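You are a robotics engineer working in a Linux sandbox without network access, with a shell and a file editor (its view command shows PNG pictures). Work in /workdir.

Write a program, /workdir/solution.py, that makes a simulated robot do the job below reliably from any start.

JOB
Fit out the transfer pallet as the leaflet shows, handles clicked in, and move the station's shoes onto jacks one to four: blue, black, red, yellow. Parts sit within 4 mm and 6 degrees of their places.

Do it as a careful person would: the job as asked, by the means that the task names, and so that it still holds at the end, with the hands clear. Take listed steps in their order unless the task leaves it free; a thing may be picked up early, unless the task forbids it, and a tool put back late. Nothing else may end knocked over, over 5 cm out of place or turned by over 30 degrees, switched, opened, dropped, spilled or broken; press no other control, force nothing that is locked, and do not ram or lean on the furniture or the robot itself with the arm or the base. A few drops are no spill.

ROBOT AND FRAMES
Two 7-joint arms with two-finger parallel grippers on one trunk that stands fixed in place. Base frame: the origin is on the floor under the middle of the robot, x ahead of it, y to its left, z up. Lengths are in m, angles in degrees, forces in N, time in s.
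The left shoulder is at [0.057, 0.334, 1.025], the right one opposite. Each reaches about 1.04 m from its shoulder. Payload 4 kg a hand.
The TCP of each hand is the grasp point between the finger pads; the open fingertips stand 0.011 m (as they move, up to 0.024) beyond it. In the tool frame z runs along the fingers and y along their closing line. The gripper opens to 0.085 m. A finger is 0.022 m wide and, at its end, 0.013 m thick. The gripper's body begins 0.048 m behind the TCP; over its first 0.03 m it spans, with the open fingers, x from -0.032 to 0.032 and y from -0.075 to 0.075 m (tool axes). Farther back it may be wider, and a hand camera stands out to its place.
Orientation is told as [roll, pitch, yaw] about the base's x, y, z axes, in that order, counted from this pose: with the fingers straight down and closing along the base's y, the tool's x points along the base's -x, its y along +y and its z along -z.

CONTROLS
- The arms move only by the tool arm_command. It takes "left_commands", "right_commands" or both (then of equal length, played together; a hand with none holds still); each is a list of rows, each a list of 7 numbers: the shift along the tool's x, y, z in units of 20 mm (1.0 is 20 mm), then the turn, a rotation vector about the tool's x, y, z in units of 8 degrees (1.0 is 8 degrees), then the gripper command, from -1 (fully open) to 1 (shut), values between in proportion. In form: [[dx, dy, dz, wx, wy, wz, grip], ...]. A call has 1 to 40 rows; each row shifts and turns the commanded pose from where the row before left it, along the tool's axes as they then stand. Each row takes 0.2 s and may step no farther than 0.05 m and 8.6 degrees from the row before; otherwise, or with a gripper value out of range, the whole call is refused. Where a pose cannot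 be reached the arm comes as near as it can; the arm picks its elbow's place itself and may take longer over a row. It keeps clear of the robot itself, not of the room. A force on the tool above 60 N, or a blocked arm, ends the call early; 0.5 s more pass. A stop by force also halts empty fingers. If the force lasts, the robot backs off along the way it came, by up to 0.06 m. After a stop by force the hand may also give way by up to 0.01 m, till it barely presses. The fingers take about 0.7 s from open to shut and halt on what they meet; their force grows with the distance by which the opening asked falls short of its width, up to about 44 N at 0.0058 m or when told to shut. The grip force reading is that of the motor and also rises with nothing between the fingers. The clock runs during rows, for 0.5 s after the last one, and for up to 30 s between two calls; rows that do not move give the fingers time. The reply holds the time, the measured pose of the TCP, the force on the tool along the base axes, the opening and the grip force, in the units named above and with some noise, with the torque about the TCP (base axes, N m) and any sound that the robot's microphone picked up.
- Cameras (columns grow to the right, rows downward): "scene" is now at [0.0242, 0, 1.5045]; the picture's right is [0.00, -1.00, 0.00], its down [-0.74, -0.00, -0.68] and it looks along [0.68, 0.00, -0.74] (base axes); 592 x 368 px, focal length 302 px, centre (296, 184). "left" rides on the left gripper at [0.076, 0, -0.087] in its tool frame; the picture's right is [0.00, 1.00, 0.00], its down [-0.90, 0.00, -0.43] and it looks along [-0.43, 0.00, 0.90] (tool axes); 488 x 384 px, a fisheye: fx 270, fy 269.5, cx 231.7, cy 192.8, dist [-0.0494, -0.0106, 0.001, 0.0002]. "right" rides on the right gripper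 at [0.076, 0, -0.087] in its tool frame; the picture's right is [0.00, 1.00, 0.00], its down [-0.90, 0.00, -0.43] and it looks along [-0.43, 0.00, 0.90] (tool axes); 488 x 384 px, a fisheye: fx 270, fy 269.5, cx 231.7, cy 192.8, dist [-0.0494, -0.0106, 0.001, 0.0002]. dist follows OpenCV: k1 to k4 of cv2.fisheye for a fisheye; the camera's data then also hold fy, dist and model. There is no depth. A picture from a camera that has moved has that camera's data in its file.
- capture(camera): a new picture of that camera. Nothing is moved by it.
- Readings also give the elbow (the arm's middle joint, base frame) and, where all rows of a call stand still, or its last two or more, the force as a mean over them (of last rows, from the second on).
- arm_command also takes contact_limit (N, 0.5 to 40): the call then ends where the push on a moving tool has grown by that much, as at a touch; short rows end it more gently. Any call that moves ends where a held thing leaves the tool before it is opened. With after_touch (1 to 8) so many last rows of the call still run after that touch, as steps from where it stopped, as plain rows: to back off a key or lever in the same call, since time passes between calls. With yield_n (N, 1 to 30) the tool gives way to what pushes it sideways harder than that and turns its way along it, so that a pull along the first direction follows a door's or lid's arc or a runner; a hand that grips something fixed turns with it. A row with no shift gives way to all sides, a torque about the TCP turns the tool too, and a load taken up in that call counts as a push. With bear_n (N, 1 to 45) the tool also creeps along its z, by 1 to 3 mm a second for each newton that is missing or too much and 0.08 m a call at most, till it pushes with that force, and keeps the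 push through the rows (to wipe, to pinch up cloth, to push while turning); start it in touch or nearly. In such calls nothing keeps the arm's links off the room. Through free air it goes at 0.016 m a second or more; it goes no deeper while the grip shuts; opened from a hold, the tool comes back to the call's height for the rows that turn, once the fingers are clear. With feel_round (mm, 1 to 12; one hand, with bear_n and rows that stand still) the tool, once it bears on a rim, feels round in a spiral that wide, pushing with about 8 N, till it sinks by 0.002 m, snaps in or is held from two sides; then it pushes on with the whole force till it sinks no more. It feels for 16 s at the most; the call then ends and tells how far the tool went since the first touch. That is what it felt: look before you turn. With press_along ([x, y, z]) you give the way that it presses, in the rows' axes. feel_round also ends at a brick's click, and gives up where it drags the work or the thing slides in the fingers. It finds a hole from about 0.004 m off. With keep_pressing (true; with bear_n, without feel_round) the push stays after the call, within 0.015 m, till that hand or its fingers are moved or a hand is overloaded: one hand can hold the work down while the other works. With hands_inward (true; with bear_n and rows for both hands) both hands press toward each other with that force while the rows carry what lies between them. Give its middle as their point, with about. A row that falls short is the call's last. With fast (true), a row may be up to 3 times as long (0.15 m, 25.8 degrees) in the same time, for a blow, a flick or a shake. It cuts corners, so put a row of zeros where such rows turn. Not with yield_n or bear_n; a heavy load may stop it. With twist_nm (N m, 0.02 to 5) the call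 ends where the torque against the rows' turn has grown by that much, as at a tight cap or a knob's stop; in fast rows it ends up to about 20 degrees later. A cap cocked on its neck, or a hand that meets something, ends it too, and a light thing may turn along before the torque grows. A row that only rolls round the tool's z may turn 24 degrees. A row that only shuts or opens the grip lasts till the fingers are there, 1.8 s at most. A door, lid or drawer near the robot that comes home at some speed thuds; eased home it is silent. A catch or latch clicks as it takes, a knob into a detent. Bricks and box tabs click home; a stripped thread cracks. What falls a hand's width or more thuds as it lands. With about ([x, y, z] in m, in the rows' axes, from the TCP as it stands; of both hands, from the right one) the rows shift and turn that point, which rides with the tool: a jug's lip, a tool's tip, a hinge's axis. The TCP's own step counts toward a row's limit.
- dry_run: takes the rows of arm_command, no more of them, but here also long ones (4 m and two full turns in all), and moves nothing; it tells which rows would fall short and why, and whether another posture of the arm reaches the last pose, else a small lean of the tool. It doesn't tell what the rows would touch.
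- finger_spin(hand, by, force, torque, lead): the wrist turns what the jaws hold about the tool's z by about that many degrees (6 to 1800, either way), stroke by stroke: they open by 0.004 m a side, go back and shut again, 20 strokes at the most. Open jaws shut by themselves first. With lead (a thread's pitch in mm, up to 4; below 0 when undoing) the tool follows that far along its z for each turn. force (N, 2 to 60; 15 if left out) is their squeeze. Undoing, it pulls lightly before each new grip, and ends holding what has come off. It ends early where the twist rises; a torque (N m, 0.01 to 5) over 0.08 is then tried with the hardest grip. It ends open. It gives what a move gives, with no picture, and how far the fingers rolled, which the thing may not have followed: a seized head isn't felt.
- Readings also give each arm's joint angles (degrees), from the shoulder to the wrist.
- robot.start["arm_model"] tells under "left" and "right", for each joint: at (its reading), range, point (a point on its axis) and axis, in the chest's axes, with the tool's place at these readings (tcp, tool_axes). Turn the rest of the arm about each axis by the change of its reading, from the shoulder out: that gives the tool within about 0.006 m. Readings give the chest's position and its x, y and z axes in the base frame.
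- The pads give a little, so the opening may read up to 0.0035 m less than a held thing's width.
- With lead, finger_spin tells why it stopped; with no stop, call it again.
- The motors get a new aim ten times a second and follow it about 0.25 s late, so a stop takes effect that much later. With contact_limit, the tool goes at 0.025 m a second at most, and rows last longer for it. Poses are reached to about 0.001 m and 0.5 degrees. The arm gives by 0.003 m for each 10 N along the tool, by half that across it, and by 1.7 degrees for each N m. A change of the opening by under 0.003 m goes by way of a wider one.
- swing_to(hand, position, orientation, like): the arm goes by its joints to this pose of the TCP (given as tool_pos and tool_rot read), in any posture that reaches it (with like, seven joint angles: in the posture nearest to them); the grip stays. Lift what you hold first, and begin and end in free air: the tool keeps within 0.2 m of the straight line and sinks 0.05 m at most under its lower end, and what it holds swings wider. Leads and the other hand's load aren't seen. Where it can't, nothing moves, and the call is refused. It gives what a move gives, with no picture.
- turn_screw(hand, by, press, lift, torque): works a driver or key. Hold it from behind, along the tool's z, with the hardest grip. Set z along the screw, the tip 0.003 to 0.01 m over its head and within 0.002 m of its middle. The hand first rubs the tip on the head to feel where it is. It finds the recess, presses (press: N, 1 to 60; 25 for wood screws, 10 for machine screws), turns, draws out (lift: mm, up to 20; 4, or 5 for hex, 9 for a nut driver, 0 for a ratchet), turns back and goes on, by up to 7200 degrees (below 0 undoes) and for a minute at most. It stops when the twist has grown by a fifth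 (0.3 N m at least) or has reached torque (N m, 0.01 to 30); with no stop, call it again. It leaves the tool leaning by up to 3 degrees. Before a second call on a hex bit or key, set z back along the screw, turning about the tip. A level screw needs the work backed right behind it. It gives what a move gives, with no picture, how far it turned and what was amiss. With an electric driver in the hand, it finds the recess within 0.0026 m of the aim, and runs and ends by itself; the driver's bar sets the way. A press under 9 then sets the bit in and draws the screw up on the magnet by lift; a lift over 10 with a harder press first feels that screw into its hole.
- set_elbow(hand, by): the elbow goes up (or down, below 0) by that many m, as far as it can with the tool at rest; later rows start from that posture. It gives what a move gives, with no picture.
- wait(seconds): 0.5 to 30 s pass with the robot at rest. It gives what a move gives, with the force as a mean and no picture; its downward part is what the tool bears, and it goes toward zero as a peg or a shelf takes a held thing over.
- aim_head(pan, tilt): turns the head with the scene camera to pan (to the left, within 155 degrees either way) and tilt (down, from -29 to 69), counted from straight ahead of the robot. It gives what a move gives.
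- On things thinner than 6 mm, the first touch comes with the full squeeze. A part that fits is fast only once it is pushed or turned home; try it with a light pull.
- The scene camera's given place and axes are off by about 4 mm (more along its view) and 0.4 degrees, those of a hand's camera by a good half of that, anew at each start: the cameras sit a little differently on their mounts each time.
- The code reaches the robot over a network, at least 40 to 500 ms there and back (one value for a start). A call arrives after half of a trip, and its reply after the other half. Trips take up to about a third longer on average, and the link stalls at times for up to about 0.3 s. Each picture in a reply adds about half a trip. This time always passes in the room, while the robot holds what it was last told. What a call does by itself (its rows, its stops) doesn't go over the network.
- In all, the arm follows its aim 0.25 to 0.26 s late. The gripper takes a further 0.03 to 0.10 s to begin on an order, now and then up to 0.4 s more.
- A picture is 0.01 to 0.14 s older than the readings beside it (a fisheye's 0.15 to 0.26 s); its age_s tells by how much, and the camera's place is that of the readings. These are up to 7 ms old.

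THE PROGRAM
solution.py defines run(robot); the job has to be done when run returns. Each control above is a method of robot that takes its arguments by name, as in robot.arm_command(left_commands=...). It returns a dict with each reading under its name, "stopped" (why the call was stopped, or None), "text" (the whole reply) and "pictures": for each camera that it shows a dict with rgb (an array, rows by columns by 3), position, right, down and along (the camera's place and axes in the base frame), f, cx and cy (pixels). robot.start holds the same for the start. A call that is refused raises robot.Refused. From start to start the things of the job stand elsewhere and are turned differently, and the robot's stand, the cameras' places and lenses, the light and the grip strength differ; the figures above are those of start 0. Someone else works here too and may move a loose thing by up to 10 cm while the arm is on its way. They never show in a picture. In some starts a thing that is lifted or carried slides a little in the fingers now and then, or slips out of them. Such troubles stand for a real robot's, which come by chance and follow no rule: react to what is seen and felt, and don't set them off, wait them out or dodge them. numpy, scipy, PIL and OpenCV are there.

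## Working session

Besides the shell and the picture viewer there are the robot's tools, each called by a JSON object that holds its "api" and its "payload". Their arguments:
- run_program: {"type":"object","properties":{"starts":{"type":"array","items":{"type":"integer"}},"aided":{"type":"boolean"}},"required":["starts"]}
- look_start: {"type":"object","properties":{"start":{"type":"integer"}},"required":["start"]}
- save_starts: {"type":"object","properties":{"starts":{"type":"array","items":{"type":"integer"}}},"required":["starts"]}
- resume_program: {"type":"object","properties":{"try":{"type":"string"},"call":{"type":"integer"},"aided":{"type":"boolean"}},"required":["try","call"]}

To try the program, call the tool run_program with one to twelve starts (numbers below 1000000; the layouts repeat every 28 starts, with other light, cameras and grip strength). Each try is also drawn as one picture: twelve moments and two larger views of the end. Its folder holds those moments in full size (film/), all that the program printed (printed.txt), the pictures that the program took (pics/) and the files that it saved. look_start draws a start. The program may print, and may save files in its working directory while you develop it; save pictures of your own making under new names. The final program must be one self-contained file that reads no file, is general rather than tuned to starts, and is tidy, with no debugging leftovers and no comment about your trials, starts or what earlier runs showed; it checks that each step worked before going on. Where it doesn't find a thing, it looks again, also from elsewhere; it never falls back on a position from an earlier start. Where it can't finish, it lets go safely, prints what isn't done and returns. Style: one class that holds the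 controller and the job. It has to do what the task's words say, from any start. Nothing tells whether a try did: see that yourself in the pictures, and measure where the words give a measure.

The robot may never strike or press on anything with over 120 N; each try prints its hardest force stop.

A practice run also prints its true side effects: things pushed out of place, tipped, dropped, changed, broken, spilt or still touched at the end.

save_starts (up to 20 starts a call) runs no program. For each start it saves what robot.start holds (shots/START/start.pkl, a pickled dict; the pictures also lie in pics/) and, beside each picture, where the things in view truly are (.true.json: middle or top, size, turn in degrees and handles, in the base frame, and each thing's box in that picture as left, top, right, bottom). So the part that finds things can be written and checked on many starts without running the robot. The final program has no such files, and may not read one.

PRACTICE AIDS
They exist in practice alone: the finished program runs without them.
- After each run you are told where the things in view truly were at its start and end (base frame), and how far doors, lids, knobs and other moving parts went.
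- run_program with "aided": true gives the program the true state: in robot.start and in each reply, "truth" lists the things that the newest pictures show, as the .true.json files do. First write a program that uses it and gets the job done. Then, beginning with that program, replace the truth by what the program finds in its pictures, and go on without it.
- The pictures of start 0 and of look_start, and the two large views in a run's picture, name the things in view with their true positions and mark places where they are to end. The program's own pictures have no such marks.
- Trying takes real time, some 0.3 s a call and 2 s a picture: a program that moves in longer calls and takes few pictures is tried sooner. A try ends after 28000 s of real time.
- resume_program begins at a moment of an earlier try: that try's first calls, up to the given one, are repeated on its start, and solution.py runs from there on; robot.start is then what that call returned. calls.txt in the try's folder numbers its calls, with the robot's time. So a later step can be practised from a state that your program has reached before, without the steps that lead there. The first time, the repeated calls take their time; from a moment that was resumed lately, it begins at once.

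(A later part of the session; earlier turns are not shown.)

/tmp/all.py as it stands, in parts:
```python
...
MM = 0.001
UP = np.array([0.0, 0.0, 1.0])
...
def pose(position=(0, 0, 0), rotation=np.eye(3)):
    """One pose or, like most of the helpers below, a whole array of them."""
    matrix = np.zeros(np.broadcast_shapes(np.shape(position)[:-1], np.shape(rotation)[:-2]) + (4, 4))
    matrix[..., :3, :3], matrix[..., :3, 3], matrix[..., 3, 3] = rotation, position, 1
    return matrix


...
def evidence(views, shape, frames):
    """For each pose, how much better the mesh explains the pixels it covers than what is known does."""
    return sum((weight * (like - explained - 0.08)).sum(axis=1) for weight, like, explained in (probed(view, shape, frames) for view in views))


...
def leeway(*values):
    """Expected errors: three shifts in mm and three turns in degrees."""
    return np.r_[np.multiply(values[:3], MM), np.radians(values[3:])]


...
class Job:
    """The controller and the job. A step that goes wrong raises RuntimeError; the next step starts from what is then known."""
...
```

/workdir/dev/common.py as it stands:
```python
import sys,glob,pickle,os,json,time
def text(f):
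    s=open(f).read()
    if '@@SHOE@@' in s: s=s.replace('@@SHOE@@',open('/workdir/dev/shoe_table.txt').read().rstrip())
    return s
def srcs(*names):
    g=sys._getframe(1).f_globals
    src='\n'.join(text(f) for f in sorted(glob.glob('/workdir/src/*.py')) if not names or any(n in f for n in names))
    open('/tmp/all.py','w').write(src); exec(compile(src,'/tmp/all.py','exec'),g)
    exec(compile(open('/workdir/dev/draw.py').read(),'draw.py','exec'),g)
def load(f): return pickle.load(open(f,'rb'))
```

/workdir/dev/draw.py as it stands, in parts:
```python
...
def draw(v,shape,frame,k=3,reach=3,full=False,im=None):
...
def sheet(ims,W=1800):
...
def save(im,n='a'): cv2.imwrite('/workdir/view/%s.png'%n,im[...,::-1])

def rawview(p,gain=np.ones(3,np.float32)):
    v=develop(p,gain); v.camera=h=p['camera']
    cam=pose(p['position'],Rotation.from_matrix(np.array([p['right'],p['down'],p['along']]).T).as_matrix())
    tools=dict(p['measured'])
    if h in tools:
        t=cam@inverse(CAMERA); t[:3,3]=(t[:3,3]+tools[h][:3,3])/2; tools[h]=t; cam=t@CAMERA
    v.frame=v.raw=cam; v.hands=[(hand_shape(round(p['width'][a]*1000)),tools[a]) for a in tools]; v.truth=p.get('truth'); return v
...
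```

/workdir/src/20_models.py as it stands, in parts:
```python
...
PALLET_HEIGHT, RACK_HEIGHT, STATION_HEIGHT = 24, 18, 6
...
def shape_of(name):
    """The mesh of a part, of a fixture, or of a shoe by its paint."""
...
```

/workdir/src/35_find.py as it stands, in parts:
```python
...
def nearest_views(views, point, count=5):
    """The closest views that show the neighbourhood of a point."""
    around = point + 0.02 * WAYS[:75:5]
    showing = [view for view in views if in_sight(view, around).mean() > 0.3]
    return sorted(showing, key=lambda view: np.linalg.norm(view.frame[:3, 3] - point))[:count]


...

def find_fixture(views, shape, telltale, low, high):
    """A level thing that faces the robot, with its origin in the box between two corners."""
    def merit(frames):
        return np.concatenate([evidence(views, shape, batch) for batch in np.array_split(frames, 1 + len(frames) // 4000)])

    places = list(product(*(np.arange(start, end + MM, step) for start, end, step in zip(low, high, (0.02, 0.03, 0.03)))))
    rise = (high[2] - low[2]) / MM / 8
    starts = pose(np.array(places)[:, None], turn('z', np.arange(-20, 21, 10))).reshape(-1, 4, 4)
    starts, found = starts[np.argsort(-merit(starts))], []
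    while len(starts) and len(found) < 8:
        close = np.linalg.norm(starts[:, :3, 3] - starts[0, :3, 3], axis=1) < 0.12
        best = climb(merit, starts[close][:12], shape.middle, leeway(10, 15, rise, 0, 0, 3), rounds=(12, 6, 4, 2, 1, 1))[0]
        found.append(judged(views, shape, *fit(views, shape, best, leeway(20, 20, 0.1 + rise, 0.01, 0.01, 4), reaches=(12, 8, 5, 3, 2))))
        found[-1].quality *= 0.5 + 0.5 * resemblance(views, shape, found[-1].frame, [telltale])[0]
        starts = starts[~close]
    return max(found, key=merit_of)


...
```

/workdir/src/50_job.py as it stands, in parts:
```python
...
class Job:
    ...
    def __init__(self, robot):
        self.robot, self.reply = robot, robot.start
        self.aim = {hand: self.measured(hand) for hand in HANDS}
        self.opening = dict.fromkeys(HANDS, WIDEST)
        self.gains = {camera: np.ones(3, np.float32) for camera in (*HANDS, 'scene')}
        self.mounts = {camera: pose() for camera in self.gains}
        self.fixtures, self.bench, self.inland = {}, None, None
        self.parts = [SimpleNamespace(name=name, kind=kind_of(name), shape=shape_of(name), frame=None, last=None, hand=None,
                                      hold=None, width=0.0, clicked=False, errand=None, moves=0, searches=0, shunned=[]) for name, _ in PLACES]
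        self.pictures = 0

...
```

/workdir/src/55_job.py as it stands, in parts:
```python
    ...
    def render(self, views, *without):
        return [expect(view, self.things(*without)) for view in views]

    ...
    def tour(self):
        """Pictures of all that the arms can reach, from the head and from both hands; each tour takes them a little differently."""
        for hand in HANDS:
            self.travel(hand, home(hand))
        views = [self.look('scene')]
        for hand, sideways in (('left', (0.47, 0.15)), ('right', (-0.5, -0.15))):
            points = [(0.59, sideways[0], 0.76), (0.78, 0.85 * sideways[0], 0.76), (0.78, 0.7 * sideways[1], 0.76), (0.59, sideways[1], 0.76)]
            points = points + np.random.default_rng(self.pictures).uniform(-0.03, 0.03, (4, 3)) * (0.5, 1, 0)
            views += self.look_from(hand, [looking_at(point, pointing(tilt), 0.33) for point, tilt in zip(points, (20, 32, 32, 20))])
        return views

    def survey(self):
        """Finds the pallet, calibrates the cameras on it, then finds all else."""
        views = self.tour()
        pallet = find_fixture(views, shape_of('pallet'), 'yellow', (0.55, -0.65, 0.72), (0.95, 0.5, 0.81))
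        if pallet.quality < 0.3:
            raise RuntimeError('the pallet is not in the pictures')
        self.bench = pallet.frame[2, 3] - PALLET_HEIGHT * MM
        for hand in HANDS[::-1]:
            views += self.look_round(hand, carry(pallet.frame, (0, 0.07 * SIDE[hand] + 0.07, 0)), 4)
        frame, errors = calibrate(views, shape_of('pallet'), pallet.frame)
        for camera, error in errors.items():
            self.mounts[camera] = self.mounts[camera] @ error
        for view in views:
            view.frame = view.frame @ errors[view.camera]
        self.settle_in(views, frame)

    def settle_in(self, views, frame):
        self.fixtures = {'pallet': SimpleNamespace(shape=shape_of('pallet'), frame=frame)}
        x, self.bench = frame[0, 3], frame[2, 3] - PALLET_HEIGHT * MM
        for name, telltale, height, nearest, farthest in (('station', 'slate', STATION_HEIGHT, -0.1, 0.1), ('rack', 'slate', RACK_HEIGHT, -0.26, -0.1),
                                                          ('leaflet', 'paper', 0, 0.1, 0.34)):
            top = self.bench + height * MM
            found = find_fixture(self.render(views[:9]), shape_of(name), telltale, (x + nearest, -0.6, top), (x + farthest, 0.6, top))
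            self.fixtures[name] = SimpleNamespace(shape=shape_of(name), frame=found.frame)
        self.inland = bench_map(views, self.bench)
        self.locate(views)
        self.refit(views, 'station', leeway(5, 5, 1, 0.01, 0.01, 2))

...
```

```bash
cd /workdir && python3 - <<'E'
s=open('src/35_find.py').read()
s=s.replace('''def find_fixture(views, shape, telltale, low, high):
    """A level thing that faces the robot, with its origin in the box between two corners."""
    def merit(frames):
        return np.concatenate([evidence(views, shape, batch) for batch in np.array_split(frames, 1 + len(frames) // 4000)])

    places = list(product(*(np.arange(start, end + MM, step) for start, end, step in zip(low, high, (0.02, 0.03, 0.03)))))
    rise = (high[2] - low[2]) / MM / 8
''','''def find_fixture(views, shape, telltale, height, nearest, farthest):
    """A level thing that faces the robot, with its origin at about a height and between two distances ahead."""
    def merit(frames):
        return evidence(views, shape, frames)

    places = list(product(np.arange(nearest, farthest, 0.02), np.arange(-0.65, 0.65, 0.03), [height]))
''').replace("leeway(10, 15, rise, 0, 0, 3)","leeway(10, 15, 0, 0, 0, 3)").replace("leeway(20, 20, 0.1 + rise, 0.01, 0.01, 4)","leeway(20, 20, 0.2, 0.01, 0.01, 4)")
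open('src/35_find.py','w').write(s)
s=open('src/55_job.py').read()
s=s.replace("'yellow', (0.55, -0.65, 0.72), (0.95, 0.5, 0.81))","'yellow', self.bench + PALLET_HEIGHT * MM, 0.55, 0.95)")
s=s.replace("        self.bench = pallet.frame[2, 3] - PALLET_HEIGHT * MM\n","")
s=s.replace("""            top = self.bench + height * MM
            found = find_fixture(self.render(views[:9]), shape_of(name), telltale, (x + nearest, -0.6, top), (x + farthest, 0.6, top))
""","""            found = find_fixture(self.render(views[:9]), shape_of(name), telltale, self.bench + height * MM, x + nearest, x + farthest)
""")
s=s.replace("[(0.59, sideways[0], 0.76), (0.78, 0.85 * sideways[0], 0.76), (0.78, 0.7 * sideways[1], 0.76), (0.59, sideways[1], 0.76)]","[(0.59, sideways[0], 0), (0.78, 0.85 * sideways[0], 0), (0.78, 0.7 * sideways[1], 0), (0.59, sideways[1], 0)]")
s=s.replace("points = points + np.random.default_rng(self.pictures).uniform(-0.03, 0.03, (4, 3)) * (0.5, 1, 0)","points = points + UP * (self.bench + 0.02) + np.random.default_rng(self.pictures).uniform(-0.03, 0.03, (4, 3)) * (0.5, 1, 0)")
open('src/55_job.py','w').write(s)
s=open('src/50_job.py').read()
s=s.replace("self.fixtures, self.bench, self.inland = {}, None, None","self.fixtures, self.bench, self.inland = {}, BENCH_HEIGHT, None")
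open('src/50_job.py','w').write(s)
s=open('src/20_models.py').read()
s=s.replace("BAYS = ","BENCH_HEIGHT = 0.74                     # m; nominal, until it has been measured\nBAYS = ",1)
open('src/20_models.py','w').write(s)
E
sed -i "s/'yellow', (0.55, -0.65, 0.72), (0.95, 0.5, 0.81))/'yellow',0.764,0.55,0.95)/" dev/t16.py
(OMP_NUM_THREADS=1 python3 dev/t16.py 8 1 2 > /tmp/a.txt 2>&1 &  OMP_NUM_THREADS=1 python3 dev/t16.py 3 11 14 > /tmp/b.txt 2>&1; wait; cat /tmp/a.txt /tmp/b.txt)
```

```text
8 pallet q 0.39 [ 760.34 -245.74  763.09] 9.886882543563843
   red     q 0.72 like 0.89 ag 0.60 cov 4.3 [-1.01  1.03 -0.6 ] [-13.   5. -78.] 167.0 79 53s
   blue    q 0.67 like 0.81 ag 0.65 cov 3.4 [-0.84 -0.47 -0.39] [ 79. -31.   1.] -101.0 32 53s
   yellow  q 0.64 like 0.85 ag 0.58 cov 3.4 [0.2  0.05 0.2 ] [-0. -0.  0.] 180.0 0 53s
   black   q 0.62 like 0.91 ag 0.56 cov 2.7 [-0.16 -0.16 -0.41] [ 0. -0. -0.] 180.0 0 55s
   handle  q 0.74 like 0.89 ag 0.76 cov 3.3 [ 0.33 -0.7  -0.25] [-90.  -0.   0.] 0.0 0 60s
   handle  q 0.69 like 0.88 ag 0.63 cov 3.4 [ 0.16 -0.5   0.13] [-90.   0.   0.] 0.0 0 60s
   rest    q 0.60 like 0.73 ag 0.60 cov 2.8 [ 0.29 -0.01  0.28] [95. -0. -0.] 6.0 0 72s
   rest    q 0.55 like 0.69 ag 0.60 cov 3.5 [ 0.41  0.08 -0.14] [-98.   0.   0.] -9.0 0 72s
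   rest    q 0.56 like 0.72 ag 0.59 cov 2.8 [ 0.37 -0.29  0.05] [16. -0.  0.] 103.0 0 73s
   rest    q 0.53 like 0.68 ag 0.55 cov 2.7 [-0.1  -1.14 -0.93] [165.  -0.  -0.] -106.0 0 73s
   post    q 0.62 like 0.88 ag 0.48 cov 5.9 [0.46 0.5  0.69] [159.  -0.  -0.] -112.0 0 89s
   post    q 0.64 like 0.85 ag 0.54 cov 5.2 [-0.28 -0.54 -1.18] [54.  0.  0.] 144.0 0 95s
   post    q 0.62 like 0.90 ag 0.49 cov 4.4 [-0.42 -1.1   1.46] [-112.   -0.    0.] 159.0 0 96s
   post    q 0.55 like 0.87 ag 0.40 cov 4.3 [-1.16 -0.12 -1.99] [-106.    0.   -0.] 164.0 0 96s
   pallet [0. 0. 0.] 0.1
   station [  5.31 432.79 -17.66] -2.5
   rack [-166.53  197.48   -6.34] -0.0
   leaflet [202.03 136.39 -23.75] 0.3
   lost [] 97.49553918838501
1 pallet q 0.43 [ 760.26 -245.39  763.82] 8.439504623413086
   blue    q 0.67 like 0.89 ag 0.55 cov 3.5 [ 1.08 -0.49 -0.41] [0. 0. 0.] 180.0 0 25s
   red     q 0.64 like 0.81 ag 0.58 cov 4.2 [-0.09 -0.39  1.55] [ 76. -25.   0.] -104.0 26 46s
   yellow  q 0.59 like 0.81 ag 0.51 cov 3.4 [ 0.1  -0.92  0.89] [ 0.  0. -0.] 180.0 0 55s
   black   q 0.52 like 0.82 ag 0.49 cov 3.0 [-0.07 -0.67  0.98] [ 0.  0. -0.] 180.0 0 56s
   handle  q 0.72 like 0.83 ag 0.73 cov 3.1 [ 0.   -0.04 -0.27] [-90.  -0.  -0.] 0.0 0 60s
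   handle  q 0.68 like 0.80 ag 0.74 cov 3.2 [-0.15 -0.63 -0.26] [-90.   0.   0.] 0.0 0 60s
   rest    q 0.59 like 0.78 ag 0.59 cov 4.6 [ 0.63 -1.2   0.08] [-171.    0.    0.] -82.0 0 72s
   rest    q 0.55 like 0.67 ag 0.61 cov 2.7 [ 0.42 -0.51 -0.94] [156.   0.   0.] -113.0 0 73s
   rest    q 0.54 like 0.73 ag 0.47 cov 2.6 [0.71 0.32 0.43] [-83.   0.   0.] -172.0 0 73s
   post    q 0.64 like 0.87 ag 0.50 cov 4.3 [ 1.1  -0.2   0.88] [-34.  -0.  -0.] -124.0 0 95s
   post    q 0.63 like 0.87 ag 0.48 cov 5.9 [-0.05 -0.08  1.3 ] [178.  -0.   0.] -92.0 0 95s
   post    q 0.61 like 0.90 ag 0.44 cov 4.0 [-0.16 -0.79  0.48] [-85.   0.  -0.] -175.0 0 102s
   post    q 0.59 like 0.92 ag 0.44 cov 4.7 [ 0.27 -0.92  3.01] [ 0. -0. -3.] -90.0 0 102s
   pallet [0. 0. 0.] 0.0
   station [  0.91 429.9  -18.01] 0.2
   rack [-166.46  196.22   -6.49] -0.1
   leaflet [172.45 142.68 -23.81] 0.5
   lost ['rest'] 103.24062967300415
2 pallet q 0.36 [ 760.05 -344.79  763.14] 8.163119316101074
   blue    q 0.69 like 0.89 ag 0.63 cov 3.6 [0.26 0.7  0.41] [0. 0. 0.] 180.0 0 24s
   yellow  q 0.63 like 0.85 ag 0.60 cov 3.4 [0.37 0.75 0.72] [0. 0. 0.] 180.0 0 25s
   red     q 0.56 like 0.73 ag 0.47 cov 5.2 [-0.15 -0.3   0.56] [116.  11. -81.] -64.0 81 38s
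   black   q 0.60 like 0.91 ag 0.53 cov 2.8 [-0.77  0.44 -0.63] [0. 0. 0.] 180.0 0 38s
   handle  q 0.75 like 0.90 ag 0.76 cov 3.2 [ 0.33 -0.14 -0.41] [-90.  -0.   0.] 0.0 0 42s
   handle  q 0.67 like 0.85 ag 0.62 cov 3.7 [0.43 0.03 0.26] [90.  0.  0.] 0.0 0 42s
   rest    q 0.64 like 0.78 ag 0.63 cov 3.3 [-0.39  0.49  0.73] [-120.   -0.   -0.] -29.0 0 47s
   rest    q 0.60 like 0.79 ag 0.57 cov 3.1 [-0.59  0.66  0.23] [-106.   -0.   -0.] 166.0 0 49s
   rest    q 0.59 like 0.68 ag 0.64 cov 3.5 [ 0.04 -0.62  0.  ] [150.   0.  -0.] 60.0 0 49s
   rest    q 0.54 like 0.73 ag 0.61 cov 3.8 [ 0.52 -0.39  0.97] [22.  0. -0.] -69.0 0 49s
   post    q 0.62 like 0.87 ag 0.49 cov 4.3 [-0.37  0.96  3.27] [129.  -0.  -0.] -141.0 0 64s
   post    q 0.59 like 0.82 ag 0.49 cov 4.2 [-0.64  0.27  4.84] [-107.   -0.    0.] 162.0 0 64s
   post    q 0.58 like 0.88 ag 0.41 cov 5.0 [-0.15  0.62 -2.27] [-108.   -0.    0.] 162.0 0 64s
   post    q 0.57 like 0.83 ag 0.46 cov 5.4 [ 3.7  -2.18  2.19] [-117.   -3.   15.] 153.0 0 65s
   pallet [0. 0. 0.] 0.0
   station [ -0.42 431.36 -18.4 ] 0.1
   rack [-166.56  197.09   -6.37] -0.0
   leaflet [168.67 187.17 -23.86] -8.0
   lost [] 65.21587896347046
3 pallet q 0.38 [ 760.63 -245.19  763.81] 10.488479614257812
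   blue    q 0.65 like 0.87 ag 0.56 cov 3.6 [1.13 0.18 0.9 ] [-0. -0.  0.] 180.0 0 28s
   yellow  q 0.59 like 0.84 ag 0.51 cov 3.4 [0.92 0.13 1.88] [-0. -0.  0.] 180.0 0 59s
   red     q 0.59 like 0.76 ag 0.48 cov 2.5 [1.06 0.23 1.29] [-160.  -31.   -2.] 20.0 32 60s
   black   q 0.54 like 0.86 ag 0.49 cov 2.9 [0.21 0.43 0.51] [-0.  0.  0.] 180.0 0 60s
   handle  q 0.70 like 0.90 ag 0.64 cov 3.5 [-0.07 -0.62  1.17] [-90.   0.  -0.] 0.0 0 65s
   handle  q 0.70 like 0.88 ag 0.68 cov 3.2 [ 0.07 -1.68 -0.34] [-90.   0.  -0.] 0.0 0 66s
   rest    q 0.61 like 0.71 ag 0.73 cov 3.5 [-0.32  1.12 -0.41] [73. -0. -0.] -15.0 0 77s
   rest    q 0.61 like 0.74 ag 0.66 cov 3.4 [ 0.25 -1.33 -0.12] [109.  -0.   0.] 16.0 0 77s
   rest    q 0.61 like 0.76 ag 0.62 cov 3.5 [ 0.47 -0.61  1.24] [51.  0.  0.] -39.0 0 77s
   rest    q 0.58 like 0.74 ag 0.57 cov 2.9 [1.36 0.92 0.5 ] [-165.    0.   -0.] -65.0 0 77s
   post    q 0.67 like 0.92 ag 0.51 cov 5.3 [ 1.01  0.47 -1.08] [-85.   0.   0.] -175.0 0 90s
   post    q 0.63 like 0.90 ag 0.50 cov 4.1 [ 0.67 -3.55  4.15] [-179.   -1.   12.] -90.0 0 90s
   post    q 0.57 like 0.86 ag 0.48 cov 4.5 [ 0.26 -1.79 -0.13] [ 0. -1. -8.] -90.0 0 94s
   post    q 0.57 like 0.86 ag 0.46 cov 3.8 [0.99 4.88 3.41] [-180.    1.  -10.] -90.0 0 94s
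   pallet [0. 0. 0.] 0.0
   station [ -0.16 431.61 -18.82] -0.2
   rack [-166.7   198.01   -6.77] -0.1
   leaflet [229.83 143.5  -23.79] 10.5
   lost [] 95.24845838546753
11 pallet q 0.35 [ 760.11 -245.19  762.59] 8.687106132507324
   red     q 0.66 like 0.87 ag 0.54 cov 3.8 [-0.33 -0.14  0.23] [-0. -0.  0.] 180.0 0 58s
   blue    q 0.60 like 0.84 ag 0.54 cov 3.5 [-0.54  0.24 -0.01] [-0. -0.  0.] 180.0 0 69s
   black   q 0.54 like 0.83 ag 0.49 cov 3.0 [-0.15  0.16 -1.29] [ 0. -0. -0.] 180.0 0 77s
   yellow  q 0.59 like 0.83 ag 0.52 cov 3.4 [-1.9   2.93 -1.1 ] [0. 2. 4.] 180.0 0 83s
   handle  q 0.65 like 0.82 ag 0.67 cov 3.7 [-0.4   0.07 -1.19] [-90.  -0.   0.] 0.0 0 88s
   handle  q 0.64 like 0.80 ag 0.66 cov 3.5 [-0.48 -0.3   0.4 ] [-90.   0.  -0.] 0.0 0 88s
   rest    q 0.63 like 0.75 ag 0.62 cov 3.9 [-0.69 -0.54  0.06] [106.   0.   0.] 17.0 0 97s
   rest    q 0.59 like 0.76 ag 0.65 cov 4.4 [-0.47 -1.04  0.21] [131.   0.   0.] -142.0 0 99s
   rest    q 0.56 like 0.73 ag 0.53 cov 2.7 [-0.2  -0.94 -1.62] [145.  -0.   0.] 53.0 0 99s
   rest    q 0.53 like 0.72 ag 0.49 cov 3.1 [ 0.11  0.29 -2.08] [-148.    0.    0.] 123.0 0 99s
   post    q 0.63 like 0.91 ag 0.48 cov 4.6 [-0.97  0.13  0.29] [108.   0.  -0.] 18.0 0 112s
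   post    q 0.69 like 0.91 ag 0.57 cov 3.3 [ 0.49  0.88 -2.45] [-100.   -0.    0.] 170.0 0 118s
   post    q 0.60 like 0.86 ag 0.46 cov 4.7 [ 0.8   1.25 -3.18] [134.  -0.  -0.] 44.0 0 118s
   post    q 0.57 like 0.82 ag 0.46 cov 4.3 [-0.86  0.78  0.9 ] [-147.   -0.    0.] -57.0 0 118s
   pallet [0. 0. 0.] 0.0
   station [  5.72 450.23 -17.87] -2.3
   rack [-166.86  197.49   -6.3 ] 0.0
   leaflet [158.43 356.52 -24.01] -20.5
   lost [] 118.81870627403259
14 pallet q 0.39 [ 759.54 -245.28  762.27] 8.146365404129028
   red     q 0.66 like 0.81 ag 0.58 cov 4.5 [-0.17  1.05 -0.83] [ 21. -30.   1.] -159.0 32 36s
   blue    q 0.69 like 0.89 ag 0.62 cov 3.0 [ 0.35 -0.24 -0.67] [-0.  0.  0.] 180.0 0 37s
   yellow  q 0.65 like 0.84 ag 0.59 cov 3.3 [-0.31 -0.01 -0.51] [-0. -0.  0.] 180.0 0 37s
   black   q 0.61 like 0.91 ag 0.55 cov 2.8 [-0.57 -0.15 -0.23] [-0.  0. -0.] 180.0 0 42s
   handle  q 0.74 like 0.87 ag 0.76 cov 3.3 [-0.93 -0.45 -1.18] [-90.  -0.   0.] 0.0 0 45s
   handle  q 0.71 like 0.86 ag 0.70 cov 2.9 [-0.87  0.04 -0.83] [90. -0.  0.] 0.0 0 45s
   rest    q 0.66 like 0.79 ag 0.72 cov 3.0 [-1.18  0.11 -0.9 ] [-108.   -0.    0.] 165.0 0 51s
   rest    q 0.60 like 0.74 ag 0.63 cov 3.3 [0.4  0.39 0.14] [11.  0.  0.] -82.0 0 52s
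   rest    q 0.60 like 0.76 ag 0.62 cov 3.0 [-0.46  0.61 -0.12] [23. -0. -0.] -67.0 0 53s
   rest    q 0.58 like 0.74 ag 0.59 cov 3.4 [-0.44 -0.39 -1.19] [-9. -0. -0.] -101.0 0 53s
   post    q 0.67 like 0.91 ag 0.56 cov 4.6 [-0.36  0.24 -1.7 ] [-0. -0.  0.] -90.0 0 63s
   post    q 0.65 like 0.89 ag 0.51 cov 4.9 [-0.46  1.63 -0.01] [141.   0.  -0.] 51.0 0 63s
   post    q 0.62 like 0.90 ag 0.49 cov 5.5 [-0.07  0.16 -1.77] [180.   0.   0.] -90.0 0 68s
   post    q 0.57 like 0.86 ag 0.48 cov 4.6 [ 0.19  0.04 -2.2 ] [180.   0.   0.] -90.0 0 68s
   pallet [0. 0. 0.] -0.1
   station [  6.36 433.02 -18.25] -2.5
   rack [-166.49  194.32   -6.82] -0.1
   leaflet [238.02 165.1  -23.94] 5.1
   lost [] 68.67407727241516
```

```bash
cd /workdir && cat >> dev/t16.py <<'E'
def world(s,views=True):
    F,P,inl,b,M=load('dev/world%d.pkl'%s); j=Job(R); j.inland,j.bench,j.mounts=inl,b,M
    j.fixtures={n:SimpleNamespace(shape=shape_of(n),frame=f) for n,f in F.items()}
    for p,f in zip(j.parts,P): p.frame=f
    if not views: return j
    V=[rawview(load('runs/010_start%d/v%02d.pkl'%(s,k))) for k in range(13)]
    for v in V: v.frame=v.raw@M[v.camera]
    j.render(V); return j,V
E
cat > dev/t17.py <<'E'
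import sys; sys.path.insert(0,'dev')
from t16 import *
ims=[]
j,V=world(8); st=j.fixtures['station']; f=j.fixtures['pallet'].frame@pose((0,0.432,-0.018)); j.render(V,st)
ims+=[draw(V[i],st.shape,f,k=2) for i in (7,8,9)]
j,V=world(3)
for p in j.parts[2:6]:
    j.render(V,p); ims+=[draw(v,p.shape,p.frame,k=3) for v in nearest_views(V,p.frame[:3,3],3)]
j,V=world(11); l=j.fixtures['leaflet']; j.render(V,l); ims+=[draw(V[0],l.shape,l.frame,k=1,full=True)]
save(sheet(ims,1900))
E
python3 dev/t17.py
```

```text
(no output)
```

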